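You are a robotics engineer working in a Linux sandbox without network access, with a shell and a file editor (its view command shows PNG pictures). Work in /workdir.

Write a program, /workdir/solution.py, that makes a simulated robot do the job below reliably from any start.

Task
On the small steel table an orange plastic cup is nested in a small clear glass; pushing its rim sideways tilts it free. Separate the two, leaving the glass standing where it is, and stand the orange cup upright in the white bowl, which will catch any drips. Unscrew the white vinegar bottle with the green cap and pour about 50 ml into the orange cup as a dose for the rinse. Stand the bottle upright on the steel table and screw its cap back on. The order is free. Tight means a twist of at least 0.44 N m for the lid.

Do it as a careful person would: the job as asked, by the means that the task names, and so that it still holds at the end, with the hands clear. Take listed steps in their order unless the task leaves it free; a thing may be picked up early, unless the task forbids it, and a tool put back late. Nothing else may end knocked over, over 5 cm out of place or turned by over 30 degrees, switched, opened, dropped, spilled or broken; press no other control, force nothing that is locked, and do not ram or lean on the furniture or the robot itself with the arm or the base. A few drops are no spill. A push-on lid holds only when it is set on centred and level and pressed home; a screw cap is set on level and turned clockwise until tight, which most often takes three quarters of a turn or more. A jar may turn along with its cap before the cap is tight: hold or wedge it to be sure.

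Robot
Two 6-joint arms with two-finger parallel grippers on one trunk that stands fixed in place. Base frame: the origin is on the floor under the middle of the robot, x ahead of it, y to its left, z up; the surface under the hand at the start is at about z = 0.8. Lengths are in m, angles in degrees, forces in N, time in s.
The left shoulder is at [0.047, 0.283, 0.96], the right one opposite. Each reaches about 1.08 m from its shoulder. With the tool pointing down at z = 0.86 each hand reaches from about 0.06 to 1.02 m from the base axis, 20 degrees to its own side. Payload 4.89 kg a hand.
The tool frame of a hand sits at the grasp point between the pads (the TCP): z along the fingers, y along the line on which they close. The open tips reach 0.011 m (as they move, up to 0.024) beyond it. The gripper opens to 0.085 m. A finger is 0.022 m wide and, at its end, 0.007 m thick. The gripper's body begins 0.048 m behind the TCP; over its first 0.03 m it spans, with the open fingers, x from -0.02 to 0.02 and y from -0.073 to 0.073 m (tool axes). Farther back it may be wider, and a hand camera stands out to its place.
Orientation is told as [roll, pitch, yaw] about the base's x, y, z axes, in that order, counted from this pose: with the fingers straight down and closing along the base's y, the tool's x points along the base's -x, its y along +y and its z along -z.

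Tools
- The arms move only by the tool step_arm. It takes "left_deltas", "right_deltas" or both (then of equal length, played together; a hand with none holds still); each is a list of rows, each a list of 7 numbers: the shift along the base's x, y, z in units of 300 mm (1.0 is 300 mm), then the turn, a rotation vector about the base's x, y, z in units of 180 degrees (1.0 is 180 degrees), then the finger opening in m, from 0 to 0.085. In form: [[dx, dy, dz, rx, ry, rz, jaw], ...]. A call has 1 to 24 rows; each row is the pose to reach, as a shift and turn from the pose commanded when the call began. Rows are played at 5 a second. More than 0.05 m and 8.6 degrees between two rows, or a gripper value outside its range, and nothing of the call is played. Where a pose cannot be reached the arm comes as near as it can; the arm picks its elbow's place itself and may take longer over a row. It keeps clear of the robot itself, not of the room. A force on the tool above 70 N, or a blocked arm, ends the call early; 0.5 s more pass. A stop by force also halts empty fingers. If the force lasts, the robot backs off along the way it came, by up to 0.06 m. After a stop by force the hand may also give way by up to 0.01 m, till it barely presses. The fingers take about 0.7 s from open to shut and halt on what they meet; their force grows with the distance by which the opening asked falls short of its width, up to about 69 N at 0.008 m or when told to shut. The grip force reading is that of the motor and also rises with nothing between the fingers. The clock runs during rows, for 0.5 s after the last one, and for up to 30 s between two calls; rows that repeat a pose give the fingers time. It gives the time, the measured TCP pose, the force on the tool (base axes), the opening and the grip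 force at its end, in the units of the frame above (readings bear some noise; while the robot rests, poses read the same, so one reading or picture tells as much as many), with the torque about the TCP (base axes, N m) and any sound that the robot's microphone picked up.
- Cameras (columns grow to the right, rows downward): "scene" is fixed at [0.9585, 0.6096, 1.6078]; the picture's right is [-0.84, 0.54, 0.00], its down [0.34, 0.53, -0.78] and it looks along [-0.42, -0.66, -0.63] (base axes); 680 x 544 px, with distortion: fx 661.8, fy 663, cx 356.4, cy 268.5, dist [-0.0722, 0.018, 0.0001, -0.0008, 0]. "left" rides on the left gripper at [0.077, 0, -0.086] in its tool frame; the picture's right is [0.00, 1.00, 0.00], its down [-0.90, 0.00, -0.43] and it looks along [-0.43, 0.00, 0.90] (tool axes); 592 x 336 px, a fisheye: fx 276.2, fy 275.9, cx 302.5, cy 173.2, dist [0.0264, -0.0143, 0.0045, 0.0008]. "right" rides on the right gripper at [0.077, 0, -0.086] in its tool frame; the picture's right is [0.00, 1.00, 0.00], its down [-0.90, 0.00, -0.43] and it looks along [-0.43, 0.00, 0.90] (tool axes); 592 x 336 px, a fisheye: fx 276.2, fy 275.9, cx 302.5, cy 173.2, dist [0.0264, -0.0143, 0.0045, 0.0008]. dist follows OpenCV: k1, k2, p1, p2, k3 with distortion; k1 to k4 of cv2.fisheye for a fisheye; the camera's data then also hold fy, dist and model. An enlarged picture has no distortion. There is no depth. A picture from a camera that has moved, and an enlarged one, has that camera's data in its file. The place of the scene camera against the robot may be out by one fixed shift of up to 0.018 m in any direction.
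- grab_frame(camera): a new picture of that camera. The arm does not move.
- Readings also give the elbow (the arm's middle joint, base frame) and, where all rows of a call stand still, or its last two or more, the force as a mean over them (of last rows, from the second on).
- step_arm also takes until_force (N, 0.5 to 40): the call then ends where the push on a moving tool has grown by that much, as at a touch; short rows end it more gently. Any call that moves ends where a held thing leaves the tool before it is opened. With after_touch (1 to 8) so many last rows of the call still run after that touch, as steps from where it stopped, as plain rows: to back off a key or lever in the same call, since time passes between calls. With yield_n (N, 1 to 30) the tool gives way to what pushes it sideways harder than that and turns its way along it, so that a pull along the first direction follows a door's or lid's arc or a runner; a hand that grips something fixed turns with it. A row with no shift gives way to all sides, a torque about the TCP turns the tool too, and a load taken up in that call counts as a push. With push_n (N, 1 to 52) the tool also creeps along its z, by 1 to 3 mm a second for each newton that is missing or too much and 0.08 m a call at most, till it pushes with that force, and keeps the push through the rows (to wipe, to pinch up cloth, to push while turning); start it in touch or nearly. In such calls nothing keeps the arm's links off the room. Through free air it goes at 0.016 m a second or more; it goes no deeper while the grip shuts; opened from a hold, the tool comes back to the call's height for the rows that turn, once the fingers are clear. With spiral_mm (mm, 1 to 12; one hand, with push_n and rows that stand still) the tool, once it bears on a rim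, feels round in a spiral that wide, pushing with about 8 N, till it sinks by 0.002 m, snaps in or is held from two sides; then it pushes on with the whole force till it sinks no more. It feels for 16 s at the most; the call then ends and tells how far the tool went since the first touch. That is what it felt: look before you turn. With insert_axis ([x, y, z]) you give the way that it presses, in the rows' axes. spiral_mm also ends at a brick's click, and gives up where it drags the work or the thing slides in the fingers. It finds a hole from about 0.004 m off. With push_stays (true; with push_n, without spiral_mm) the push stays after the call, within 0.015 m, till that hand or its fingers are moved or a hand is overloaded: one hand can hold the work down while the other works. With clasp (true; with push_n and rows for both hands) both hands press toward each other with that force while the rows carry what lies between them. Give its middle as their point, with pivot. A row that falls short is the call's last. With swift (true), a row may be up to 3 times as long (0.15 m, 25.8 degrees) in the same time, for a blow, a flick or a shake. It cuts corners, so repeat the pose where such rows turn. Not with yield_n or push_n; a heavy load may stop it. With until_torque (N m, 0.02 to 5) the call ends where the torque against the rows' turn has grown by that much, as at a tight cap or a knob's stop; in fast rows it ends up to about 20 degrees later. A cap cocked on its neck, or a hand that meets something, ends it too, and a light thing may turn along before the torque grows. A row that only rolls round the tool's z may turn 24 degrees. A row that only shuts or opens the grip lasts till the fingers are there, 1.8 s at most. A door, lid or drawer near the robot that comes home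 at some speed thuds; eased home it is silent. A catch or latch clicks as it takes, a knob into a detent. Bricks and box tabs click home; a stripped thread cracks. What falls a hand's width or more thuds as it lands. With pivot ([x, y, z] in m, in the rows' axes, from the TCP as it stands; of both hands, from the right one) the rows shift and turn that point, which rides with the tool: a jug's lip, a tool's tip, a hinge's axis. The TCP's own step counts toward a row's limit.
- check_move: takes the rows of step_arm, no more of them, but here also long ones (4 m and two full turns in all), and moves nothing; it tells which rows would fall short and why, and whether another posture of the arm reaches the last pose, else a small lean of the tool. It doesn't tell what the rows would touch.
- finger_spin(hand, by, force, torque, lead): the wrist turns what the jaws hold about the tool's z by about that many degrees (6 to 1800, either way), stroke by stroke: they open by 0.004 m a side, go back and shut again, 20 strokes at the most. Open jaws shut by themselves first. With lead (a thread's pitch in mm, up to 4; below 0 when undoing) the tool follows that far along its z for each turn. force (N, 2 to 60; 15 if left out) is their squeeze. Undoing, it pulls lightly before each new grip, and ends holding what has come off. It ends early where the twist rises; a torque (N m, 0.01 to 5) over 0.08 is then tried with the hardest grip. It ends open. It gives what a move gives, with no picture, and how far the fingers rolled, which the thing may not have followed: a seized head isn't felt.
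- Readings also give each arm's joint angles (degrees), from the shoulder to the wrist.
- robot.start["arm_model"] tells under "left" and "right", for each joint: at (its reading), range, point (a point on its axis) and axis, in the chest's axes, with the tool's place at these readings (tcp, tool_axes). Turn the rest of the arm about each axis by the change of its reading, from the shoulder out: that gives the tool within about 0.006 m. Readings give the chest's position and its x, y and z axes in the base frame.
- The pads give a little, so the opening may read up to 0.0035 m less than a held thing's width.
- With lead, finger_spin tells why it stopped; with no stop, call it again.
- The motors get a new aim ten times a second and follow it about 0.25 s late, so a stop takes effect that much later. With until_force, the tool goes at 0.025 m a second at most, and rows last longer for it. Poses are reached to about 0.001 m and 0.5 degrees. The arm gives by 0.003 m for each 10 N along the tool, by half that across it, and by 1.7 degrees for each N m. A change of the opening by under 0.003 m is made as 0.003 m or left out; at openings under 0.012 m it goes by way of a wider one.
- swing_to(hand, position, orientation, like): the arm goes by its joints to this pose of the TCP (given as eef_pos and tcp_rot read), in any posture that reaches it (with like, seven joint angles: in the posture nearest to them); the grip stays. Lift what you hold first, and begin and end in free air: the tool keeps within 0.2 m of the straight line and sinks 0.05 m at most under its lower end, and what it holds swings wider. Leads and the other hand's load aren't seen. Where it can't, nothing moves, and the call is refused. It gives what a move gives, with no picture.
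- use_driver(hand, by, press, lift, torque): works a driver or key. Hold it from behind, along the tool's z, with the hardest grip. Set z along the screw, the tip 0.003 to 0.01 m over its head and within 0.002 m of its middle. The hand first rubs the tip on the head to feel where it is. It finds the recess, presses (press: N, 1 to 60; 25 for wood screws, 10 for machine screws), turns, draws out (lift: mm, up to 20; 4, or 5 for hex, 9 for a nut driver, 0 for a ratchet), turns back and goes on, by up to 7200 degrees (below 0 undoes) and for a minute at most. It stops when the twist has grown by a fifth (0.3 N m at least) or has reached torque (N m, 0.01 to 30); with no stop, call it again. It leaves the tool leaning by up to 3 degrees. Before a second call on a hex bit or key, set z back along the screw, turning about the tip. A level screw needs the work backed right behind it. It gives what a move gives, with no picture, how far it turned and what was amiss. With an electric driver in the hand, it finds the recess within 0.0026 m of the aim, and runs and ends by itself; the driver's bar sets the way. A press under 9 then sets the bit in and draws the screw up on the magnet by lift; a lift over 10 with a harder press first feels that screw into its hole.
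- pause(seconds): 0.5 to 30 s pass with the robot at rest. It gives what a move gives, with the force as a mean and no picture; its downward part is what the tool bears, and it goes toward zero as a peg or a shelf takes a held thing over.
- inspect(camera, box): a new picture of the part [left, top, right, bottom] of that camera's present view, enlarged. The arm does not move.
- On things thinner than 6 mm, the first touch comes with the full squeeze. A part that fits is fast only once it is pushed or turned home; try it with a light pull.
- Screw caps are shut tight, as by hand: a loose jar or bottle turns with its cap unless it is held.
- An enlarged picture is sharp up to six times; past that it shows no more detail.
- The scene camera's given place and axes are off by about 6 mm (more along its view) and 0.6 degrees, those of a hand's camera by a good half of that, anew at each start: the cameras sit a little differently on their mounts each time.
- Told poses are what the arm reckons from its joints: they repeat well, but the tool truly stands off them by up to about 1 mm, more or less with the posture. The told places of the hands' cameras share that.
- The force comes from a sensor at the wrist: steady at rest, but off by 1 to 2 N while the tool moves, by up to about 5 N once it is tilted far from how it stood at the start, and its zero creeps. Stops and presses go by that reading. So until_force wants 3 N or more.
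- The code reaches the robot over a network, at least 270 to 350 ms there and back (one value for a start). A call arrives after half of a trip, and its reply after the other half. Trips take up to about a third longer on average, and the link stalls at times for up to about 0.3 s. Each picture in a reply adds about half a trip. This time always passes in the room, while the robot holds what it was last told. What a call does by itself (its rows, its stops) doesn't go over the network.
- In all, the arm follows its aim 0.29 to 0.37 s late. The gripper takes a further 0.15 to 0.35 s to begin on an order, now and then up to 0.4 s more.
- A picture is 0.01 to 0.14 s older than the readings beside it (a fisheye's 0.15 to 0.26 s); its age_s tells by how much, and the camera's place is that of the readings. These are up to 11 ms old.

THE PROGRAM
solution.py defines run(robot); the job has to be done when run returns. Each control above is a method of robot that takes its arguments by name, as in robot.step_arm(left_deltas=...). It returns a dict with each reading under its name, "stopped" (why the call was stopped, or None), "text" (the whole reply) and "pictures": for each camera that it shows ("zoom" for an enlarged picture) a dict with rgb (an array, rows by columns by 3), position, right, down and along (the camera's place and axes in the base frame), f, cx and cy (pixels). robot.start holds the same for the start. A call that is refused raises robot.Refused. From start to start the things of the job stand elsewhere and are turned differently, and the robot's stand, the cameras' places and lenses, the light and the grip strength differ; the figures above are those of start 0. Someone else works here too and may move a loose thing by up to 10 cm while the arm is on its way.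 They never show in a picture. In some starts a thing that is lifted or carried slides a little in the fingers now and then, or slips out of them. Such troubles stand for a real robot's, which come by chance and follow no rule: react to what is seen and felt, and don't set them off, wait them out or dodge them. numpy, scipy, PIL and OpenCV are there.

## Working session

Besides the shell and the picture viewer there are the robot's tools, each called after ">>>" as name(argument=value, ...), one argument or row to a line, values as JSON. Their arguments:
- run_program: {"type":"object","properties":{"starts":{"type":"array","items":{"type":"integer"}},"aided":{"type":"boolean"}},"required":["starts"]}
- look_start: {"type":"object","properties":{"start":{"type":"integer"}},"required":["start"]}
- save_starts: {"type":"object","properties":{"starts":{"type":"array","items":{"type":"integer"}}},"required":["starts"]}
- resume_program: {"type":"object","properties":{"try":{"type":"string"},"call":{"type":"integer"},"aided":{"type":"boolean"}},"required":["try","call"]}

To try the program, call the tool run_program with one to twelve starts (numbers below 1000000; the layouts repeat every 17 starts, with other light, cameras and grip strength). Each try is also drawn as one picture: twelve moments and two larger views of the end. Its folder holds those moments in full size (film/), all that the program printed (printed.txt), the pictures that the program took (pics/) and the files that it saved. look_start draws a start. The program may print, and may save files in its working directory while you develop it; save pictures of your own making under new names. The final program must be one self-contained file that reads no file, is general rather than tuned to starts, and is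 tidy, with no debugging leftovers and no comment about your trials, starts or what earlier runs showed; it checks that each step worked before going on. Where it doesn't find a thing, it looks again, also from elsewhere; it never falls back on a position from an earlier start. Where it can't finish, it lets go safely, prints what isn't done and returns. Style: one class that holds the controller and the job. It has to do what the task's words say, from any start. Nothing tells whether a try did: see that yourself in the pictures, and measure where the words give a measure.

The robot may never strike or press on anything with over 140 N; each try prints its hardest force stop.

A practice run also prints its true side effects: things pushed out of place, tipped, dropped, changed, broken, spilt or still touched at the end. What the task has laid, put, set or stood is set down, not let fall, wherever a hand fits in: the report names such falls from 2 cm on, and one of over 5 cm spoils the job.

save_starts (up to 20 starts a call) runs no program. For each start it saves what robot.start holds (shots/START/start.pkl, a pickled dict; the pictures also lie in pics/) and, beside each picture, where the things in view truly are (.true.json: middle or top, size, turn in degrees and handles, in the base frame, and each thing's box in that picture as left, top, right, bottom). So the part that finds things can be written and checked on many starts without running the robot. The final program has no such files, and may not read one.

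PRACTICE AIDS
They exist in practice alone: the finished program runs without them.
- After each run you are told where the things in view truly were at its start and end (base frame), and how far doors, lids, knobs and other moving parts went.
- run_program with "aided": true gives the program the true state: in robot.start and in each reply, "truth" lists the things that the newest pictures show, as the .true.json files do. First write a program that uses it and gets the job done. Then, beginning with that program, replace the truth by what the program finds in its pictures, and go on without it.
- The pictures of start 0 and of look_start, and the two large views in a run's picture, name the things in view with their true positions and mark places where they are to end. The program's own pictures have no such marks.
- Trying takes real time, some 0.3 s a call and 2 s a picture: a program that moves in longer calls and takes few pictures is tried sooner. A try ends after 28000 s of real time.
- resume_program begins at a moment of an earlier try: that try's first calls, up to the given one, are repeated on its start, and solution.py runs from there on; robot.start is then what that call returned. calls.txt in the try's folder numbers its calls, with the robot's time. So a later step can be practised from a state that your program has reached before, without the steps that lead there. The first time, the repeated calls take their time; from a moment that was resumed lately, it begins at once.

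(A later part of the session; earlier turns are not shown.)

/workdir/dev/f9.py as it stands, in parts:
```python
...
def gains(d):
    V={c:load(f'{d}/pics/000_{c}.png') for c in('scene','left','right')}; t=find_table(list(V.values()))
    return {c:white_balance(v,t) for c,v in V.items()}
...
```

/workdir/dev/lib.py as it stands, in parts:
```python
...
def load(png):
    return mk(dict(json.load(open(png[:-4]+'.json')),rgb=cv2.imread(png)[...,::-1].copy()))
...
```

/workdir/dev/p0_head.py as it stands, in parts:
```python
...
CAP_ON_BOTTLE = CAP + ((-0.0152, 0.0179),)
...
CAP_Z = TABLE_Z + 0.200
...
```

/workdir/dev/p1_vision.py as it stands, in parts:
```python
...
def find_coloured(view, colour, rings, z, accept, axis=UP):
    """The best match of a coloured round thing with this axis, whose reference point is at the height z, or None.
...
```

```bash
cd /workdir; sed -n 420,850p dev/p4_job.py
```

```text
        for k in [k for k in np.argsort(cost) if cost[k] < 1e6][:10]:
            place, rot = places[k], rots[k]
            path = self.route(hand, self.aim[hand], self.placing('cap', place + 0.035 * UP, rot), 1, True, 150)
            if path is not None:
                break
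        else:
            raise RuntimeError('there is no free place for the cap')
        self.follow(hand, path, speed=0.12)
        self.check_hold(hand, 'cap')
        self.line(hand, *self.placing('cap', place + 0.012 * UP, rot), speed=0.04, rest=0)
        self.set_down(hand, 0.06)
        self.cap, self.place['cap'] = 'loose', place
        self.line(hand, at_height(self.aim[hand][0], LAID_CAP_Z + 0.07), speed=0.08, rest=2)
        if not self.spot(hand, 'cap', 0.02):
            self.cap = 'astray'
            raise RuntimeError('the cap does not lie where it was put')

    def fetch_cap(self):
        """Take the cap from the table, centred and level in the fingers. If need be, the other arm makes way."""
        hand = HELPER
        for _ in range(4):
            (rot,), (cost,) = self.cap_stations(self.place['cap'][None], self.balls(HOLDER))
            if cost >= 1e6:
                self.let_go(HOLDER)
                self.locate(hand, 'cap')
                continue
            self.jaw[hand] = 0.06
            self.travel(hand, (self.place['cap'] + 0.07 * UP, rot), wrist=1, rest=2)
            if not self.confirm(hand, 'cap', 0.02):
                continue
            self.line(hand, self.place['cap'] + 0.045 * UP, speed=0.06, rest=2)
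            if (self.spot(hand, 'cap', 0.008) and not self.feel(hand, self.place['cap'] + 0.0125 * UP, force=5)
                    and self.spot(hand, 'cap', 0.004)):
                break
            self.line(hand, at_height(self.aim[hand][0], LAID_CAP_Z + 0.07), speed=0.08)
        else:
            raise RuntimeError('the fingers did not get round the cap')
        self.grip(hand, 'cap', 0.031)
        self.take(hand, 'cap', self.place.pop('cap'))
        self.carry(hand, 'cap', self.held['cap'][0] * (1, 0, 1), self.held['cap'][1])
        self.cap = 'held'
        self.line(hand, self.aim[hand][0] + 0.02 * UP, speed=0.06, rest=2)
        self.check_hold(hand, 'cap')

    def put_cap_leaning(self, z):
        """Set the cap down, its middle at the height z, where the hand has room to lean both ways."""
        hand = HELPER
        places = self.cap_places(self.place['bottle']) + (z - LAID_CAP_Z) * UP
        before = np.array([turn(UP, angle) @ self.aim[hand][1] for angle in range(0, 360, 30)])
        after = righted(before, self.held['cap'][1])
        cost = sum(self.cap_costs(places, rots, self.balls(HOLDER))[0] for rots in (before, after))
        cost += 1500 * np.maximum(0.13 - self.inset(places), 0)[:, None]
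        if cost.min() >= 1e6:
            self.let_go(HOLDER)
            raise RuntimeError('there is no room to turn the cap')
        k, j = np.unravel_index(cost.argmin(), cost.shape)
        self.travel(hand, self.placing('cap', places[k] + 0.06 * UP, after[j]), speed=0.12, spin=25)
        self.line(hand, *self.placing('cap', places[k] + 0.012 * UP, after[j]), speed=0.04, rest=0)
        self.set_down(hand, 0.05)
        self.place['cap'] = places[k]
        self.line(hand, self.aim[hand][0] + 0.06 * UP, speed=0.06)

    def turn_cap(self, top):
        """Give the cap a quarter turn: take it with the hand leaning one way, and put it down leaning the other way.

        top is the direction from its open end to its top; gives that direction afterwards.
        """
        hand, rolling = HELPER, top[2] == 0
        rots, _ = overhead((45,), np.degrees(np.arctan2(top[1], top[0])) + np.arange(0, 360, 180 if rolling else 30))
        cost = self.cap_costs(self.place['cap'][None], rots, self.balls(HOLDER))[0][0] + 200 * rots[..., 2] @ top
        if cost.min() > 1e5:
            self.let_go(HOLDER)
            return top
        rot = rots[cost.argmin()]
        ahead = unit(at_height(rot[:, 2], 0))
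        p = self.place['cap'] - 0.015 * rot[:, 2] + (-0.0035 if rolling else 0.0035) * (ahead + UP)
        self.jaw[hand] = 0.056
        self.travel(hand, (p + 0.06 * UP, rot), wrist=1)
        if self.feel(hand, p, force=5):
            raise RuntimeError('the fingers did not get round the cap')
        self.grip(hand, 'cap', 0.031)
        self.take(hand, 'cap', self.place.pop('cap'), -ahead)
        self.line(hand, p + 0.06 * UP, speed=0.06)
        self.put_cap_leaning(LAID_CAP_Z if rolling else ROLLING_CAP_Z)
        return self.aim[hand][1] @ rot.T @ top

    def right_cap(self):
        """Find the cap that has gone astray, turn it until its top is up, and take it."""
        if self.holding[HELPER] is not None:
            self.let_go(HELPER)
        if not self.attempt(self.locate, HELPER, 'cap'):
            self.let_go(HOLDER)
        top = UP
        for _ in range(6):
            self.locate(HELPER, 'cap')
            seen = self.peek(HELPER, 'cap')
            if seen is None:
                continue
            if seen['axis'][2] == 0:
                top = self.turn_cap(np.copysign(1, seen['axis'] @ top) * seen['axis'])
            elif is_upside_down(seen['view'], seen['free']):
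                top = self.turn_cap(-UP)
            else:
                self.cap = 'loose'
                self.fetch_cap()
                return
        raise RuntimeError('the cap will not stand with its top up')

    # ------------------------------------------------------------ pouring

    def ways_to_pour(self):
        hand = HOLDER
        foot, axis = self.held['bottle']
        ways = self.tippings(self.wrist(hand), righted(self.aim[hand][1], axis), foot)
        return sorted(ways, key=lambda way: way[0] + np.abs(way[3] - self.joints(hand)).sum() / 3)

    def watching_pose(self, towards, postures):
        """A pose of the helping hand that shows its camera the inside of the cup, clear of the pouring arm."""
        hand = HELPER
        offset, axes = self.mount[hand]
        sight = axes @ np.array([0.0, -np.sin(0.30), np.cos(0.30)])
        in_tool = np.stack([np.cross(axes[:, 0], sight), axes[:, 0], sight], -1)
        choices = np.array(list(itertools.product(range(-120, 121, 20), range(0, 360, 30), (0.19, 0.23, 0.28))))
        looks = np.array([pointing(towards + side + 180, 60, roll) for side, roll, _ in choices])
        rot = looks @ in_tool.T
        p = self.place['cup'] - 0.012 * UP - choices[:, 2:] * looks[..., 2] - rot @ offset
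        q = arm_joints(hand, p, rot, 1)
        middles, radii = self.balls(HOLDER, postures)
        gap = self.gaps(hand, q, other=(middles.reshape(-1, 3), np.tile(radii, len(postures))))
        over_cup = np.linalg.norm((p - self.place['cup'])[:, :2], axis=1) < 0.07
        cost = (self.effort(hand, q) / 4 + 5000 * np.maximum(0.04 - gap, 0) + 800 * choices[:, 2] + 100 * over_cup
                + np.abs(choices[:, 0]) / 3 + np.where(gap > 0.015, 0, 1e6))
        return (p[cost.argmin()], rot[cost.argmin()]) if cost.min() < 1e6 else None

    def tip_path(self, tilts):
        foot, axis = self.held['bottle']
        towards, upright = self.tipping
        return pour_poses(self.place['cup'], towards, righted(upright, axis), foot + MOUTH_HEIGHT * axis, tilts)

    def tip(self, tilt, spin=18.0):
        p, rot = self.tip_path(np.linspace(self.tilt, tilt, int(abs(tilt - self.tilt) / 4) + 2)[1:])
        start = tuple(part[None] for part in self.aim[HOLDER])
        self.tilt, self.steepest = tilt, max(tilt, self.steepest)
        self.follow(HOLDER, joined(start, (p, rot)), speed=0.08, spin=spin, rest=0)

    def lift_bottle(self):
        self.check_bottle()
        self.tilt = 0.0
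        self.line(HOLDER, self.aim[HOLDER][0] + CARRY_HEIGHT * UP, speed=0.04)
        self.check_bottle()

    def bring_bottle(self):
        """Lift the bottle, hold it upright beside the bowl, and put the other hand where it looks into the cup."""
        hand = HOLDER
        self.park(HELPER)
        for _ in range(4):
            self.glance('cup')
            ways = self.ways_to_pour()
            if self.tilt is None:
                self.lift_bottle()
            for _, towards, upright, _ in ways[:25]:
                self.tipping = towards, upright
                p, rot = self.tip_path(TILTS)
                watch = self.watching_pose(towards, arm_joints(hand, p, rot, self.wrist(hand)))
                path = watch and self.route(hand, self.aim[hand], (p[0], rot[0]), self.wrist(hand), True, 100)
                if path is not None:
                    break
            else:
                raise RuntimeError('there is no room to pour')
            self.follow(hand, path, speed=0.1, spin=25)
            self.check_bottle()
            self.travel(HELPER, watch, rest=2)
            view = self.picture(HELPER, self.place['cup'] - 0.012 * UP, 0.058)
            seen = self.sight(view, 'cup', 0.015)
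            if seen is not None:
                self.place['cup'] = seen['place']
                if self.dry_wall is None:
                    self.dry_wall = wall_greyness(view, self.place['cup'])
                return
            self.note([self.picture(HELPER)], ['cup'])
            self.park(HELPER)
        raise RuntimeError('the cup is not where it is looked for')

    def gauge(self):
        """Look how much is in the cup."""
        view = self.picture(HELPER, self.place['cup'] - 0.012 * UP, 0.058)
        if not shows_cup_at(view, self.place['cup']):
            raise RuntimeError('the cup has been moved')
        self.poured = liquid_in_cup(view, self.dry_wall, self.place['cup'])

    def let_run(self):
        """Tip the bottle until it runs, then on by ever smaller steps, until the dose is all but in the cup."""
        self.gauge()
        had, stepped, flow = self.poured, self.now['time'], 0.0
        for count in range(200):
            missing, since = self.DOSE - self.poured, self.now['time'] - stepped
            if missing < self.RUN_ON * flow + 0.5:
                return
            step = np.interp(self.tilt, [55, 78], [3.0, 1.4])
            wanted = np.interp(missing, [8, 25], [0.8, 3.0])
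            if self.poured == had == 0:
                change = step
                if count % 3 == 0:
                    self.check_bottle()
            elif since > 2.8 and flow < wanted:
                change = step * np.interp(missing, [5, 30], [0.15, 0.4])
            elif since > 0.5 and flow > 2 * wanted + 3:
                change = -0.5 * step
            else:
                change = 0.0
            if self.tilt + change > TILTS[-1]:
                raise RuntimeError('the bottle has run dry')
            then, had = self.now['time'], self.poured
            if change:
                self.tip(self.tilt + change)
                stepped = self.now['time']
            else:
                self.call('pause', seconds=0.5)
            self.gauge()
            flow = max(self.poured - had, 0.0) / (self.now['time'] - then)
        raise RuntimeError('the vinegar does not run')

    def pour(self):
        self.bring_bottle()
        self.tip(DRY_TILT)
        self.check_bottle()
        self.tip(max(self.steepest - 3.0, DRY_TILT + 6.0))
        while self.poured < self.DOSE - 3:
            self.let_run()
            running = self.tilt
            self.tip(running - 8, spin=30)
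            self.call('pause', seconds=1.5)
            self.gauge()
            if self.poured < self.DOSE - 3:
                self.tip(running - 0.5, spin=6)
        self.to_do.remove(POUR)

    def grip_anew(self, rot):
        """Set the bottle down, let it settle between the open fingers, and grip it again with the tool axes rot."""
        place = at_height(self.held_place(HOLDER), self.place['bottle'][2])
        self.set_down(HOLDER, 0.068)
        self.place['bottle'], self.tilt = place, None
        self.set_jaw(HOLDER, 0.08)
        self.line(HOLDER, at_height(place, TABLE_Z + GRIP_HEIGHT), rot, speed=0.03, spin=10)
        self.grip_bottle()

    def return_bottle(self):
        """Right the bottle and stand it where it stood; if it has slid over the table, first grip it anew there."""
        if self.tilt > 0:
            self.tip(0.0)
        self.park(HELPER)
        home, axes, slid = self.place['bottle'], self.grip_axes, self.bottle_has_slid()
        foot = self.held_place(HOLDER)
        if slid and foot[2] < TABLE_Z + CARRY_HEIGHT and (self.inset(foot) > 0.045 or apart(foot, home) < 0.005):
            self.grip_anew(self.aim[HOLDER][1])
            if apart(self.place['bottle'], home) < 0.02:
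                return
            self.place['bottle'], self.grip_axes = home, axes
            self.lift_bottle()
        self.travel(HOLDER, self.placing('bottle', at_height(home, TABLE_Z + CARRY_HEIGHT), axes),
                    level=True, speed=0.1, spin=25, rest=2)
        self.grip_anew(axes)

    # ------------------------------------------------------------ closing the bottle

    def line_up_cap(self):
        """Hold the cap level and centred over the bottle's mouth."""
        rot, _ = self.cap_axes(HELPER, self.place['bottle'], self.balls(HOLDER))
        self.travel(HELPER, self.placing('cap', at_height(self.place['bottle'], SEATED_CAP_Z + 0.055), rot),
                    ignore=('bottle',), rest=2)
        for _ in range(5):
            before, rot = self.aim[HELPER]
            self.check_hold(HELPER, 'cap')
            self.peek(HELPER, 'bottle')
            p, rot = self.placing('cap', at_height(self.place['bottle'], SEATED_CAP_Z + 0.035), rot)
            self.line(HELPER, p + before - self.pose(HELPER)[0], rot, speed=0.04, spin=10, rest=2)
            if np.linalg.norm(self.aim[HELPER][0] - before) < 0.0008:
                return

    def cap_rise(self):
        """How far the held cap is over the height at which it sits on the neck."""
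        return self.held_place(HELPER)[2] - SEATED_CAP_Z

    def seat_cap(self):
        """Lower the cap onto the neck, feeling round for it if it rests on the rim."""
        for spiral in (4, 7):
            self.line_up_cap()
            over = self.aim[HELPER][0]
            self.line(HELPER, over - 0.014 * UP, speed=0.04, rest=0)
            touched = self.feel(HELPER, over - 0.043 * UP, force=5, speed=0.008)
            if touched and self.cap_rise() > 0.006:
                self.play(HELPER, *(np.array([part] * 3) for part in self.aim[HELPER]), push_n=8, spiral_mm=spiral)
            if touched and abs(self.cap_rise()) < 0.006 and self.holds(HELPER):
                self.place['bottle'] = at_height(self.place['bottle'], CAP_Z)
                self.release(HELPER, 0.056)
                self.cap = 'on'
                return
            self.line(HELPER, over, speed=0.04)
        self.lay_cap()
        self.locate(HELPER, 'bottle')
        raise RuntimeError('the cap does not sit down on the neck')

    def tighten(self):
        """Screw the cap tight, and make sure that it went down its thread."""
        p, rot = self.aim[HELPER]
        self.line(HELPER, at_height(self.place['bottle'], p[2]), righted(rot, -UP), speed=0.02, spin=10)
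        self.feel(HELPER, at_height(self.place['bottle'], SEATED_CAP_Z + 0.011))
        rolled = 0.0
        for _ in range(3):
            reply = self.spin(720, 30, self.TIGHT)
            rolled += reply['fingers rolled']
            if 'torque asked' in reply['text']:
                break
        self.jaw[HELPER] = 0.056
        self.line(HELPER, at_height(self.place['bottle'], CAP_Z + 0.06), speed=0.05, rest=2)
        seen = self.peek(HELPER, 'bottle')
        if 'torque asked' not in reply['text'] or rolled < 150 or seen is not None and seen['free'][2] > CAP_Z + 0.004:
            self.cap = 'askew'
            raise RuntimeError('the cap has not gone down its thread')
        self.to_do.remove(CLOSE_BOTTLE)

    # ------------------------------------------------------------ the job

    def draw_back(self, hand):
        """Open an empty hand and take it away from whatever is close to it."""
        p, rot = self.aim[hand]
        if self.gaps(hand, self.joints(hand)[None], jaw=self.width(hand))[0] < 0.015:
            self.set_jaw(hand, min(max(self.jaw[hand], self.width(hand) + 0.02), OPEN))
            self.line(hand, p + 0.07 * UP if rot[2, 2] < -0.5 else p - 0.11 * rot[:, 2], speed=0.06)

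    def put_aside(self, hand):
        """Hold what is in a hand close over the nearest free part of the table."""
        name = self.holding[hand]
        places, _ = self.free_places(name, 0.06)
        height = dict(cup=CUP_HEIGHT, cap=LAID_CAP_Z - TABLE_Z, bottle=0.0)[name]
        p, rot = self.placing(name, places + (height + 0.025) * UP, self.aim[hand][1])
        gap = self.gaps(hand, arm_joints(hand, p[:, None] + np.outer([0, 0.06], UP), rot, self.wrist(hand)), (name,))
        nearest = min(p[gap.min(1) > 0.005], key=lambda place: apart(place, self.aim[hand][0]))
        self.travel(hand, (nearest, rot), level=True, ignore=(name,), speed=0.1)

    def part_with(self, hand, opening):
        """Note that the thing of a hand is now on the table under it."""
        name, under = self.holding[hand], self.held_place(hand)
        self.release(hand, opening)
        if name == 'bottle':
            self.place[name], self.tilt = at_height(under, self.place[name][2]), None
        elif name == 'cap':
            self.place[name], self.cap = at_height(under, LAID_CAP_Z), 'astray'
        else:
            self.place[name] = at_height(under, CUP_RIM_Z['table'])

    def let_go(self, hand):
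        """Set down what a hand still holds, and take the hand out of the way."""
        name = self.holding[hand]
        if name is not None:
            if name != 'bottle' or self.tilt is not None:
                self.attempt(self.put_aside, hand)
                self.feel(hand, at_height(self.aim[hand][0], TABLE_Z + 0.02), force=5)
            self.part_with(hand, self.width(hand) + 0.004)
        self.draw_back(hand)
        self.park(hand, self.wrist(hand))

    def recover(self):
        """After a step has gone wrong: right the bottle, see what the hands hold, and look where things are."""
        if self.tilt:
            self.tip(0.0)
        self.call('pause', seconds=1.5)
        for hand in (HELPER, HOLDER):
            if self.holding[hand] is not None and not self.holds(hand):
                self.part_with(hand, self.jaw[hand])
            if self.holding[hand] is None:
                self.draw_back(hand)
        self.glance('cup', 'bottle')

    def next_step(self):
        """The step that comes next, by the state that things are in; None when all is done."""
        if not self.oriented:
            return self.get_bearings
        if STAND_CUP in self.to_do:
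            return self.stand_cup if 'cup' in self.held else self.take_cup
        if CLOSE_BOTTLE not in self.to_do:
            return None
        if self.tilt is not None:
            return self.return_bottle
        if self.cap == 'astray':
            return self.right_cap
        if 'bottle' not in self.held:
            return self.take_bottle
        if POUR in self.to_do:
            return dict(on=self.unscrew, held=self.lay_cap, loose=self.pour)[self.cap]
        return dict(loose=self.fetch_cap, held=self.seat_cap, on=self.tighten, askew=self.unscrew)[self.cap]

    def attempt(self, step, *arguments):
        """Run a step; tells whether it worked, and prints why if it did not."""
        try:
            step(*arguments)
            return True
        except Exception as trouble:
            print(f"{step.__name__.replace('_', ' ')}: {trouble}")
            return False

    def work(self):
        """Do the steps, each up to four times. A bottle that has been opened is shut again even if the pour fails."""
        failures, given_up = Counter(), []
        while (step := self.next_step()) is not None:
            if self.attempt(step):
                continue
            self.attempt(self.recover)
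            failures[step.__name__] += 1
            if failures[step.__name__] >= 4:
                if POUR not in self.to_do or self.cap == 'on':
                    break
                self.to_do.remove(POUR)
                given_up.append(POUR)
        for hand in (HELPER, HOLDER):
            self.attempt(self.let_go, hand)
        print(f'The orange cup holds about {self.poured:.0f} ml.')
        for part in given_up + self.to_do:
            print('Not done:', part)


def run(robot):
    VinegarDose(robot).work()
```

```bash
cd /workdir; cat dev/f9.py; echo ------; cat dev/f6.py; echo -----; cat dev/lib.py; echo ----; cat dev/f2.py | head -40; ls runs/038_start1109/pics | head -30; nproc
```

```text
exec(open('/workdir/dev/lib.py').read())
def gains(d):
    V={c:load(f'{d}/pics/000_{c}.png') for c in('scene','left','right')}; t=find_table(list(V.values()))
    return {c:white_balance(v,t) for c,v in V.items()}
def still(view,before,rim):
    grid = level_grid(rim, (0.05, 0.05), 0.001, rim[2])
    now, then = (resample(picture, colour_mask(picture, 'orange'), grid)[0] for picture in (view, before))
    from_middle = np.linalg.norm(grid - rim, axis=-1)
    beyond = (from_middle > CUP_RADIUS + 0.003) & ((grid - rim) @ at_height(unit(rim - view['position']), 0) > -0.005)
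    return now[from_middle < CUP_RADIUS].mean(), (now > then)[beyond].mean()
if __name__=='__main__':
  for d in sorted(glob.glob('runs/02[3-8]_*')+glob.glob('runs/038_*')):
    F=sorted(glob.glob(d+'/d*_gauge.pkl'))
    if len(F)<5: continue
    g=gains(d)['right']; D=[dump(f) for f in F]; out=[]
    for gain in(np.ones(3),g):
        r=[];first=None
        for x in D:
            v=dict(x['view'],gain=gain); rim=x['place']['cup']
            if first is None or np.linalg.norm(first['position']-v['position'])>0.002:
                first=v; dry=wall_greyness(v,rim) if x['ml']==0 else None
            r.append((*still(v,first,rim),liquid_in_cup(v,dry,rim) if dry is not None else -1))
        r=np.array(r); out+=[r[:,0].min(),r[:,1].max(),r[-1,2]]
    print(d[5:],g.round(2),np.round(out,3))
------
__name__='x'
exec(open('/workdir/dev/f2.py').read())
exec(open('/workdir/dev/p3_ctl.py').read()+open('/workdir/dev/p4_job.py').read())
class B: pass
E=[];H=[]
for S in ALL[int(sys.argv[1])::2]:
    st,T,V=shot(S); T0=shot(S%17)[1]; b=B(); b.start=st; j=VinegarDose(b); V=list(j.first.values())
    j.table=find_table(V); j.note(V,('bottle','cup','bowl','mug')); e=[apart(j.table,where(T['ware table']))]
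    for n,t in(('bottle','cleaning vinegar bottle'),('cup','dosing cup'),('bowl','breakfast bowl'),('mug','breakfast cup')):
        t=T.get(t,T0.get(t)); e.append(np.nan if n not in j.place else apart(j.place[n],where(t)) if t else -1)
    E.append(e)
    if np.nanmax(e)>0.025 or np.isnan(e[:4]).any(): print(S,S%17,np.round(e,3))
    for v in V:
        s=j.sight(v,'bottle')
        if s:
            u=project(v,s['place']+0.005*UP).astype(int); hsv=cv2.cvtColor(cv2.GaussianBlur(v['rgb'],(0,0),1.5),cv2.COLOR_RGB2HSV)
            if 0<=u[0]<hsv.shape[1] and 0<=u[1]<hsv.shape[0]: H.append(hsv[u[1],u[0]])
E=np.array(E); print(np.nanpercentile(E,[50,90,100],axis=0).round(3),np.isnan(E).sum(0),len(E)); print(len(H),np.percentile(H,[0,2,50,98,100],axis=0).T)
-----
import sys,pickle,json,time,glob
for f in('p0_head','p1_vision','p2_arm'): exec(open(f'/workdir/dev/{f}.py').read())
np.set_printoptions(precision=4,suppress=True,linewidth=200)
def mk(p):
    ax=np.stack([p['right'],p['down'],p['along']],1); return dict(p,gain=np.ones(3),axes=ax,position=np.array(p['position']),told=(np.array(p['position']),ax))
def load(png):
    return mk(dict(json.load(open(png[:-4]+'.json')),rgb=cv2.imread(png)[...,::-1].copy()))
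def dump(f):
    d=pickle.load(open(f,'rb')); d['view']['rgb']=cv2.imdecode(d['view']['rgb'],1); return d
----
exec(open('/workdir/dev/lib.py').read())
import os
def shot(S):
    st=pickle.load(open(f'/workdir/shots/{S}/start.pkl','rb')); T={}
    for c in('scene','left','right'):
        for t in json.load(open(f'/workdir/shots/{S}/pics/000_{c}.true.json'))['things']: T.setdefault(t['name'],t)
    if 'ware table' not in T: T['ware table']=shot(S%17)[1]['ware table']
    return st,T,[mk(st['pictures'][c]) for c in('scene','left','right')]
def where(t): return np.array(t.get('centre',t.get('top',[0,0,0])),float)
ALL=sorted(int(s) for s in os.listdir('/workdir/shots'))
if __name__=='__main__':
  tabs=[]
  for S in ALL:
    st,T,V=shot(S); tab=where(T['ware table']); tabs.append((S%17,*tab[:2]))
    e=[apart(find_table(v),tab) for v in (V,V[:1],V[1:2],V[2:],V[1:])]
    if max(e[0],e[4])>0.035: print(S,S%17,tab[:2],np.round(e,3))
  tabs=np.array(tabs)
  for L in range(17): print(L,tabs[tabs[:,0]==L][:,1:].min(0),tabs[tabs[:,0]==L][:,1:].max(0))
  print(T['ware table'])
000_left.json
000_left.png
000_right.json
000_right.png
000_scene.json
000_scene.png
004_zoom.json
004_zoom.png
005_zoom.json
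005_zoom.png
006_scene.json
006_scene.png
008_zoom.json
008_zoom.png
009_zoom.json
009_zoom.png
010_scene.json
010_scene.png
012_zoom.json
012_zoom.png
015_zoom.json
015_zoom.png
017_zoom.json
017_zoom.png
020_zoom.json
020_zoom.png
022_zoom.json
022_zoom.png
025_zoom.json
025_zoom.png
2
```

```bash
cd /workdir; cat dev/mock.py; ls runs/038_start1039 | head -80; tail -40 runs/038_start1039/printed.txt | cut -c1-220
```

```text
# kinematic mock: true places instead of pictures
import sys,pickle,json,time,traceback
for f in('p0_head','p1_vision','p2_arm'): exec(open(f'/workdir/dev/{f}.py').read())
exec(open('/workdir/dev/p3_ctl.py').read()+open('/workdir/dev/p4_job.py').read())
np.set_printoptions(precision=3,suppress=True,linewidth=200)
def layout(S):
    st=pickle.load(open(f'/workdir/shots/{S}/start.pkl','rb')); T={}
    for c in('scene','left','right'):
        for t in json.load(open(f'/workdir/shots/{S}/pics/000_{c}.true.json'))['things']: T.setdefault(t['name'],np.array(t.get('centre',t.get('top',[0,0,0])),float))
    P=dict(bottle=at_height(T['cleaning vinegar bottle'],CAP_Z),cup=at_height(T['dosing cup'],NESTED_RIM_Z),bowl=at_height(T['breakfast bowl'],BOWL_RIM[0]))
    if 'breakfast cup' in T: P['mug']=at_height(T['breakfast cup'],MUG_RIM[0])
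    return st,T['ware table'],P
class Bot:
    class Refused(Exception): pass
    def __init__(s,st):
        s.start=st; s.r={k:v for k,v in st.items() if k!='pictures'}; s.rows=0; s.calls=0; s.cmd={}; s.job=None; s.mingap={}
        for h in HANDS: s.cmd[h]=(np.array(st[h+'_eef_pos']),Rotation.from_euler('xyz',st[h+'_tcp_rot'],degrees=True).as_matrix()@TOOL_DOWN)
    def put(s,h,p,R,wrist=None):
        w=wrist or (1 if s.r[h+'_joint angles'][5]>0 else -1); q=arm_joints(h,p,R,w)
        if not np.isfinite(q).all() or (q<JOINT_LOW-5).any() or (q>JOINT_HIGH+5).any(): raise Exception(f'mock: {h} out of range {q} at {p}')
        s.cmd[h]=(p,R); s.r=dict(s.r); s.r[h+'_eef_pos']=list(p); s.r[h+'_tcp_rot']=list(Rotation.from_matrix(R@TOOL_DOWN).as_euler('xyz',degrees=True)); s.r[h+'_joint angles']=list(np.insert(q,2,0))
    def done(s,dt,**k):
        s.calls+=1; s.r=dict(s.r,time=s.r['time']+dt+0.85,stopped=None,text=''); s.r.update(k); return s.r
    def step_arm(s,left_deltas=None,right_deltas=None,**k):
        h='left' if left_deltas else 'right'; rows=np.array(left_deltas or right_deltas); assert 0<len(rows)<=24; p0,R0=s.cmd[h]; prev=np.zeros(7)
        for r in rows:
            assert np.linalg.norm(r[:3]-prev[:3])*0.3<=0.05,'row too long'
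            assert np.degrees((Rotation.from_rotvec(r[3:6]*np.pi)*Rotation.from_rotvec(prev[3:6]*np.pi).inv()).magnitude())<=8.6,'turn too big'
            prev=r; s.put(h,p0+r[:3]*0.3,Rotation.from_rotvec(r[3:6]*np.pi).as_matrix()@R0)
        j=rows[-1,6]; s.r[h+'_width']={0.057:0.061,0.054:0.0635}.get(round(j,4),0.0347 if j<0.034 else j); s.rows+=len(rows)
        return s.done(len(rows)*0.2)
    def pause(s,seconds): return s.done(seconds)
    def swing_to(s,hand,position,orientation,like):
        s.put(hand,np.array(position),Rotation.from_euler('xyz',orientation,degrees=True).as_matrix()@TOOL_DOWN,1 if like[5]>0 else -1); return s.done(4)
    def finger_spin(s,hand,by,**k):
        s.r[hand+'_width']=0.0347 if by<0 else 0.052; return s.done(20,text='come off torque asked',**{'fingers rolled':260})
class Mock(VinegarDose):
    def __init__(s,bot,tab,P): super().__init__(bot); s.P=P; s.tab=tab; s.vol=0; s.log=[]
    def picture(s,camera,middle=None,radius=None): s.robot.done(0); return s.camera_at(camera)
    def sight(s,view,name,within=None):
        if name=='cap': return dict(place=s.place['cap'],free=s.place['cap'],score=1,view=view)
        if name not in s.P: return None
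        p=s.P[name] if name!='cup' or 'glass' not in s.place else at_height(s.P['bowl'],STOOD_RIM_Z)
        if name=='bottle' and s.cap!='on': p=at_height(p,0.985)
        if within and apart(p,s.place[name])>within: return None
        return dict(place=p,free=p,score=1,view=view)
    def seen_in_hand(s,hand,name,mark): return mark
    def feel(s,hand,p,force=6,speed=0.02):
        if force==7 or (force==4 and speed==0.012): s.line(hand,s.aim[hand][0]-0.015*UP); return True
        if speed==0.008: s.line(hand,p+0.008*UP); return True
        return super().feel(hand,p,force,speed)
    def glass_stayed(s,lift): return True
    def gauge(s):
        s.vol=min(52,s.vol+max(0,s.tilt-95)*3); s.poured=s.vol; s.call('pause',seconds=0)
    def plan_cup(s):
        r=super().plan_cup(); s.log.append(f'cup:{r[0][0]} lean {np.degrees(np.arccos(-r[1][2,2])):.0f}'); return r
    def plan_bottle(s,place):
        t=time.time(); r=super().plan_bottle(place)
        s.log.append(f'w{r[0]} az {np.degrees(np.arctan2(r[1][1,2],r[1][0,2])):.0f} dip {-np.degrees(np.arcsin(r[1][2,2])):.0f} ({time.time()-t:.1f}s)' if r else 'none')
        return r
    def follow(s,hand,path,**k):
        L=np.linalg.norm(np.diff(path[0],axis=0),axis=1).sum(); D=np.linalg.norm(path[0][0]-path[0][-1])
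        if L>D+0.45: s.log.append(f'LONG {hand[0]} {s.holding[hand]} {L:.2f}/{D:.2f}')
        return super().follow(hand,path,**k)
    def better_place(s):
        r=super().better_place(); s.goal=r; s.log.append(f'MOVE {r[:2]}'); return r
    def set_down(s,hand,opening):
        if s.holding[hand]=='bottle' and opening==0.056: s.P['bottle']=at_height(s.goal,CAP_Z)
        super().set_down(hand,opening)
    def attempt(s,step,*a):
        step(*a); return True
    def lay_cap(s):
        super().lay_cap(); s.log.append(f"cap {s.place['cap'][:2]-s.place['bottle'][:2]}")
    def bring_bottle(s):
        v=super().bring_bottle(); u=s.tipping[1]; s.log.append(f'room {s.path_gap(HOLDER,s.tip_path(TILTS),s.wrist(HOLDER),ignore=("bottle","cup","bowl","table","other arm")):.3f} inset {s.inset(s.held_place(HOLDER)):.3f} to {s.tipping[0]} az {np.degrees(np.arctan2(u[1,2],u[0,2])):.0f}'); return v
def trial(S,seed=None,verbose=False):
    st,tab,P=layout(S); global find_table; find_table=lambda v:tab
    what=''
    if seed is not None:
        g=np.random.default_rng(seed); R=dict(bottle=0.033,cup=0.036,bowl=0.064,mug=0.05)
        while True:
            n=['bottle','cup','bowl'][g.integers(3)]; p=P[n]+heading(g.uniform(0,360))*g.uniform(0.05,0.1)
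            if (np.abs(p-tab)[:2]<TABLE_HALF-R[n]).all() and all(apart(p,P[m])>R[n]+R[m]+0.02 for m in P if m!=n): break
        P[n]=p; what=n
    bot=Bot(st); m=Mock(bot,tab,P); t=time.time(); res='ok'
    try: m.work()
    except Exception as e:
        res='FAIL '+str(e)[:90]+' @ '+'>'.join(f.name for f in traceback.extract_tb(e.__traceback__)[3:6])
        if verbose: traceback.print_exc()
    print(S,seed,what,'B',P['bottle'][:2],'W',P['bowl'][:2],'C',P['cup'][:2],res,'|',' '.join(m.log),f'| t {bot.r["time"]:.0f} calls {bot.calls} cpu {time.time()-t:.0f}',flush=True)
    return res=='ok'
if __name__=='__main__':
    a=sys.argv[1:]
    if a[0]=='r':
        print(sum(trial(k%17,k) for k in range(int(a[1]),int(a[2]))))
    elif a[0]=='v': trial(int(a[1])%17,int(a[1]) if len(a)>2 else None,True)
    else:
        for S in a: trial(int(S))
calls.txt
d037_cup.pkl
d042_cup.pkl
d046_cup.pkl
d049_cup.pkl
d073_cap.pkl
d081_recover.pkl
d085_bottle.pkl
d087_bottle.pkl
d089_bottle.pkl
d093_bottle.pkl
d095_gauge.pkl
d096_bottle.pkl
d098_gauge.pkl
d100_gauge.pkl
d102_gauge.pkl
d103_bottle.pkl
d105_gauge.pkl
d107_gauge.pkl
d109_gauge.pkl
d110_bottle.pkl
d112_gauge.pkl
d114_gauge.pkl
d116_gauge.pkl
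d117_bottle.pkl
d119_gauge.pkl
d121_gauge.pkl
d123_gauge.pkl
d124_bottle.pkl
d126_gauge.pkl
d128_gauge.pkl
d130_gauge.pkl
d131_bottle.pkl
d133_gauge.pkl
d135_gauge.pkl
d137_gauge.pkl
d138_bottle.pkl
d145_recover.pkl
d147_bottle.pkl
d156_bottle.pkl
d158_bottle.pkl
d161_recover.pkl
d162_bottle.pkl
d170_bottle.pkl
d172_bottle.pkl
d174_bottle.pkl
d178_bottle.pkl
d185_recover.pkl
d187_bottle.pkl
d196_bottle.pkl
d198_bottle.pkl
d200_bottle.pkl
d204_bottle.pkl
d206_gauge.pkl
d207_bottle.pkl
d209_gauge.pkl
d216_recover.pkl
d218_bottle.pkl
d237_cap.pkl
d239_cap.pkl
d242_cap.pkl
d245_cap.pkl
d248_cap.pkl
d256_cap.pkl
d259_cap.pkl
d262_cap.pkl
d265_cap.pkl
d275_cap.pkl
d285_recover.pkl
d294_cap.pkl
d296_cap.pkl
d299_cap.pkl
d307_cap.pkl
d310_cap.pkl
d320_cap.pkl
d330_recover.pkl
d339_cap.pkl
d341_cap.pkl
d344_cap.pkl
d352_cap.pkl
[372 744 r3169] !! recover
[374 747 r3179]   see cup scene None [ 0.593 -0.167  0.874] sc 0.77 dz 0.0 err [0. 1.]
[375 747 r3182] !! after {'bottle': ([0.363, -0.113, 0.904], 0, 375), 'cup': ([0.593, -0.168, 0.839], 0, 375), 'cap': ([0.491, 0.053, 0.811], 180, 375)}
[375 747 r3182] fetch_cap
[377 751 r3196]    see cap right 0.02 [0.4913 0.0523 0.811 ] sc 0.97 dz -2.4 err [ 0.3 -0.7]
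[379 754 r3205]    see cap right 0.02 [0.4913 0.0522 0.811 ] sc 0.85 dz -1.6 err [ 0.3 -0.8]
[381 757 r3217]    see cap right 0.02 [0.4911 0.0521 0.811 ] sc 0.59 dz -1.5 err [ 0.1 -0.9]
[384 762 r3236]    hold cap [0. 0. 0.] w 0.0350 [ 0.1 -0.  13.2] [-0.002  0.002 -1.   ] tilt 0.1 err [-0.7  0.3  0. ] true tilt 179 true in tool [-0.7 -0.3 13.2]
[384 762 r3236] seat_cap
[384 762 r3236]  line_up_cap
[386 767 r3256]     hold cap [0. 0. 0.] w 0.0350 [ 0.1 -0.  13.2] [-0.002  0.002 -1.   ] tilt 0.2 err [-1.1  0.  11.6] true tilt 179 true in tool [-0.9 -0.5 24.8]
[386 767 r3256]   !! slid cap [-0.3 -0.1 11.6] tilt 179
[387 767 r3261]     see bottle right 0.02 [ 0.3636 -0.1136  0.985 ] sc 0.69 dz 0.2 err [ 0.6 -0.6]
[389 770 r3272]     hold cap [0. 0. 0.] w 0.0350 [ 0.1  0.  13.2] [-0.002  0.002 -1.   ] tilt 0.2 err [-1.2  0.4 11.3] true tilt 179 true in tool [-0.9 -0.9 24.5]
[390 770 r3275]     see bottle right 0.02 [ 0.3636 -0.1138  0.985 ] sc 0.70 dz 0.0 err [ 0.6 -0.8]
[393 777 r3296]    stop: stopped in row 4 (right hand): the force on the tool changed by as much as was asked; the commanded  | heard: None
[394 794 r3376]     step_arm {'time': 794.2, 'the right tool went since the first touch': [-0.0002, 0.0003, -0.0001]} [0.3638, -0.1136, 1.0435] 0.035 [0.365, -0.113, 1.019] | rolled None
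[395 796 r3383]  line_up_cap
[397 798 r3391]     hold cap [-0.  0. -0.] w 0.0350 [ 0.1  0.  13.2] [-0.002  0.002 -1.   ] tilt 0.2 err [-0.2 -0.4 11.7] true tilt 180 true in tool [-0.2  0.2 24.9]
[398 798 r3395]     see bottle right 0.02 [ 0.3635 -0.1138  0.985 ] sc 0.69 dz 0.3 err [ 0.5 -0.8]
[400 801 r3406]     hold cap [ 0.1  0.  -0.4] w 0.0350 [ 0.1  0.  12.7] [-0.002  0.002 -1.   ] tilt 0.2 err [-0.8 -0.6 11.5] true tilt 180 true in tool [-0.8  0.2 24.2]
[401 801 r3409]     see bottle right 0.02 none
[404 807 r3428]    stop: stopped in row 4 (right hand): the force on the tool changed by as much as was asked; the commanded  | heard: None
[405 825 r3506]     step_arm {'time': 824.8, 'the right tool went since the first touch': [0.0004, 0.0059, 0.0001]} [0.3647, -0.1076, 1.0435] 0.035 [0.365, -0.108, 1.019] | rolled None
[406 827 r3512]  lay_cap
[407 827 r3514]     see cup scene None [ 0.593 -0.169  0.874] sc 0.77 dz 0.0 err [ 0. -1.]
[408 833 r3534]   !! stop: stopped in row 20 (right hand): the held thing left the tool; the commanded pose is now the measured | heard: None
[408 833 r3534]   !! raised RuntimeError('the right arm was stopped: stopped in row 20 (right hand): the held thing left the tool; the commanded pose is now the measured one')
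[408 833 r3534]  !! raised RuntimeError('the right arm was stopped: stopped in row 20 (right hand): the held thing left the tool; the commanded pose is now the measured one')
seat cap: the right arm was stopped: stopped in row 20 (right hand): the held thing left the tool; the commanded pose is now the measured one
[408 833 r3534] !! recover
[413 842 r3560]   see cup scene None [ 0.593 -0.169  0.874] sc 0.73 dz 0.0 err [ 0. -1.]
[414 842 r3563] !! after {'bottle': ([0.364, -0.113, 0.904], 0, 414), 'cup': ([0.593, -0.168, 0.839], 0, 414), 'cap': ([0.496, 0.05, 0.811], 180, 414)}
[414 842 r3563] let_go right
[415 847 r3578] let_go left
The orange cup holds about 0 ml.
Not done: pour the dose
Not done: stand the bottle up and screw its cap tight
                                                                                                                                                                                                                            
END ['stand the bottle up and screw its cap tight'] poured 0.0 t 859 calls 419 cpu 22
```

```bash
cd /workdir; cat > dev/g1.py <<'E'
__name__='x'
exec(open('/workdir/dev/f9.py').read())
d='runs/038_start1109'; g=gains(d); print(g)
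for f in sorted(glob.glob(d+'/pics/*_zoom.png'))[:14]:
    v=load(f); out=[]
    for gain in (np.ones(3),g['right']):
        v['gain']=gain
        s=find_coloured(v,'green',CAP_ON_BOTTLE,CAP_Z,lambda p:True)
        out.append(None if s is None else (s['place'].round(3),round(s['score'],2)))
    print(f[-12:],out)
E
python3 dev/g1.py; grep -n "cap\b\|recover" runs/038_start1039/printed.txt | sed -n 1,30p | cut -c1-220; ls runs/038_start1039/s*.pkl; sed -n 70,84p runs/038_start1039/calls.txt | cut -c1-200
```

```text
{'scene': array([1.0091, 1.    , 0.9831]), 'left': array([1.0147, 1.    , 0.9922]), 'right': array([0.851 , 1.    , 1.0815])}
004_zoom.png [None, (array([0.28 , 0.169, 1.   ]), np.float64(0.87))]
005_zoom.png [None, (array([0.28 , 0.169, 1.   ]), np.float64(0.82))]
008_zoom.png [None, (array([0.28 , 0.169, 1.   ]), np.float64(0.87))]
009_zoom.png [None, (array([0.28 , 0.168, 1.   ]), np.float64(0.8))]
012_zoom.png [None, None]
015_zoom.png [None, None]
017_zoom.png [None, (array([0.287, 0.164, 1.   ]), np.float64(0.86))]
020_zoom.png [None, None]
022_zoom.png [None, None]
025_zoom.png [None, (array([0.281, 0.166, 1.   ]), np.float64(0.87))]
026_zoom.png [None, (array([0.281, 0.166, 1.   ]), np.float64(0.82))]
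029_zoom.png [None, None]
032_zoom.png [None, None]
034_zoom.png [None, (array([0.287, 0.164, 1.   ]), np.float64(0.82))]
61:[73 169 r467]    hold cap [0. 0. 0.] w 0.0353 [ 0. -0. 12.] [-0.002  0.002 -1.   ] tilt 0.0 err [-0.3  0.   0. ] true tilt 1 true in tool [ 0.3 -0.  12. ]
62:[73 169 r467] lay_cap
66:lay cap: the right arm was stopped: stopped in row 20 (right hand): the held thing left the tool; the commanded pose is now the measured one
67:[75 175 r485] !! recover
69:[81 184 r507] !! after {'bottle': ([0.362, -0.11, 0.904], 0, 81), 'cup': ([0.593, -0.168, 0.839], 0, 81), 'cap': ([0.521, -0.025, 0.811], 180, 81)}
108:[140 249 r803] !! recover
110:[145 259 r861] !! after {'bottle': ([0.592, -0.046, 0.932], 2, 145), 'cup': ([0.593, -0.168, 0.839], 0, 145), 'cap': ([0.521, -0.025, 0.811], 180, 145)}
126:[158 286 r933] !! recover
128:[161 289 r945] !! after {'bottle': ([0.367, -0.119, 0.904], 0, 161), 'cup': ([0.593, -0.168, 0.839], 0, 161), 'cap': ([0.521, -0.025, 0.811], 180, 161)}
146:[180 324 r1081] !! recover
148:[185 334 r1167] !! after {'bottle': ([0.603, -0.05, 0.926], 4, 185), 'cup': ([0.593, -0.168, 0.839], 0, 185), 'cap': ([0.521, -0.025, 0.811], 180, 185)}
167:[211 382 r1428] !! recover
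169:[216 392 r1516] !! after {'bottle': ([0.597, -0.048, 0.928], 0, 216), 'cup': ([0.593, -0.168, 0.839], 0, 216), 'cap': ([0.521, -0.025, 0.811], 180, 216)}
174:[225 415 r1590] fetch_cap
175:[227 420 r1612]    see cap right 0.02 none
176:[228 420 r1617]    see cap right None [ 0.5211 -0.0257  0.811 ] sc 0.74 dz -9.3 err [ 0.1 -0.7]
177:[230 423 r1630]    see cap right 0.02 [ 0.5211 -0.0248  0.811 ] sc 0.98 dz -1.8 err [0.1 0.2]
178:[232 426 r1641]    see cap right 0.02 [ 0.5213 -0.0249  0.811 ] sc 0.98 dz -1.3 err [0.3 0.1]
179:[234 429 r1656]    see cap right 0.02 [ 0.5213 -0.025   0.811 ] sc 0.97 dz -1.3 err [0.3 0. ]
180:[237 434 r1676]    hold cap [0. 0. 0.] w 0.0353 [-0.   0.  12.3] [ 0.     0.002 -1.   ] tilt 0.0 err [ 0.3 -0.1 -0.3] true tilt 179 true in tool [-0.   0.3 12. ]
181:[237 434 r1676] seat_cap
182:[237 434 r1676]  line_up_cap
183:[239 439 r1703]     hold cap [0. 0. 0.] w 0.0353 [-0.   0.  12.3] [ 0.     0.002 -1.   ] tilt 0.1 err [-0.5 -0.4  0.2] true tilt 179 true in tool [-0.7  0.1 12.5]
185:[242 442 r1722]     hold cap [-0.8  0.   1.3] w 0.0353 [-0.9  0.  13.6] [ 0.     0.002 -1.   ] tilt 0.1 err [ 0.8  0.4 -1. ] true tilt 179 true in tool [ 0.1 -0.1 12.6]
187:[245 445 r1739]     hold cap [-0.1  0.   0.7] w 0.0353 [-1.   0.  14.4] [ 0.     0.002 -1.   ] tilt 0.1 err [ 1.1  0.1 -1.8] true tilt 179 true in tool [ 0.1  0.3 12.6]
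189:[248 448 r1756]     hold cap [0. 0. 0.] w 0.0353 [-1.   0.  14.4] [ 0.     0.002 -1.   ] tilt 0.1 err [ 0.9  0.1 -1.8] true tilt 179 true in tool [-0.1  0.3 12.6]
193:[254 475 r1873]  line_up_cap
194:[256 476 r1882]     hold cap [-0.3  0.  -2. ] w 0.0353 [-1.2  0.  12.4] [ 0.     0.002 -1.   ] tilt 0.2 err [ 1.2  0.4 -1.8] true tilt 179 true in tool [ 0.   0.  10.6]
196:[259 480 r1897]     hold cap [ 0.3  0.  -0. ] w 0.0353 [-0.9  0.  12.4] [ 0.     0.002 -1.   ] tilt 0.2 err [ 0.8  0.1 -1.3] true tilt 179 true in tool [-0.2  0.2 11.1]
198:[262 482 r1911]     hold cap [0. 0. 0.] w 0.0353 [-0.9  0.  12.4] [ 0.     0.002 -1.   ] tilt 0.2 err [ 0.5  0.1 -1.3] true tilt 179 true in tool [-0.4  0.1 11.1]
runs/038_start1039/s000.pkl
runs/038_start1039/s018.pkl
runs/038_start1039/s042.pkl
runs/038_start1039/s052.pkl
runs/038_start1039/s066.pkl
runs/038_start1039/s073.pkl
runs/038_start1039/s081.pkl
runs/038_start1039/s145.pkl
runs/038_start1039/s154.pkl
runs/038_start1039/s161.pkl
runs/038_start1039/s168.pkl
runs/038_start1039/s185.pkl
runs/038_start1039/s194.pkl
runs/038_start1039/s216.pkl
runs/038_start1039/s225.pkl
runs/038_start1039/s237.pkl
runs/038_start1039/s285.pkl
runs/038_start1039/s294.pkl
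runs/038_start1039/s330.pkl
runs/038_start1039/s339.pkl
runs/038_start1039/s375.pkl
runs/038_start1039/s384.pkl
70 139.5 s step_arm
71 165.4 s finger_spin
72 168.6 s step_arm
73 168.9 s inspect
74 169.4 s grab_frame
75 175.2 s step_arm
76 177.5 s pause
77 179.0 s step_arm
78 180.8 s step_arm
79 183.6 s step_arm
80 183.9 s grab_frame
81 184.5 s grab_frame
82 189.7 s step_arm
83 192.3 s step_arm
84 192.6 s grab_frame
```

```bash
cd /workdir; (OMP_NUM_THREADS=1 python3 dev/f6.py 0 > /tmp/a.txt 2>&1 & OMP_NUM_THREADS=1 python3 dev/f6.py 1 > /tmp/b.txt 2>&1; wait); cat /tmp/a.txt /tmp/b.txt
```

```text
8 8 [ 0.005  0.001  0.025  0.001 -1.   ]
1015 12 [ 0.01   0.013  0.03   0.004 -1.   ]
1073 2 [ 0.016  0.03   0.005  0.005 -1.   ]
1101 13 [ 0.005  0.004  0.028  0.005 -1.   ]
[[ 0.007  0.004  0.006  0.004 -1.   ]
 [ 0.015  0.009  0.021  0.008 -1.   ]
 [ 0.018  0.03   0.03   0.016  0.024]] [0 0 0 0 0] 79
211 [[  0.   30.   35.   38.8  41. ]
 [  0.   75.6 136.  160.  166. ]
 [  1.  142.4 188.  222.  254. ]]
13 13 [ 0.025  0.004  0.003  0.005 -1.   ]
1112 7 [ 0.005  0.004  0.03   0.005 -1.   ]
1126 4 [0.007 0.043 0.006 0.004 0.019]
[[ 0.005  0.004  0.005  0.004 -1.   ]
 [ 0.012  0.008  0.012  0.009 -1.   ]
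 [ 0.025  0.043  0.03   0.014  0.019]] [0 0 0 0 0] 78
213 [[ 30.    32.    35.    39.    50.  ]
 [ 71.    92.24 136.   160.76 170.  ]
 [129.   151.24 186.   230.   253.  ]]
```

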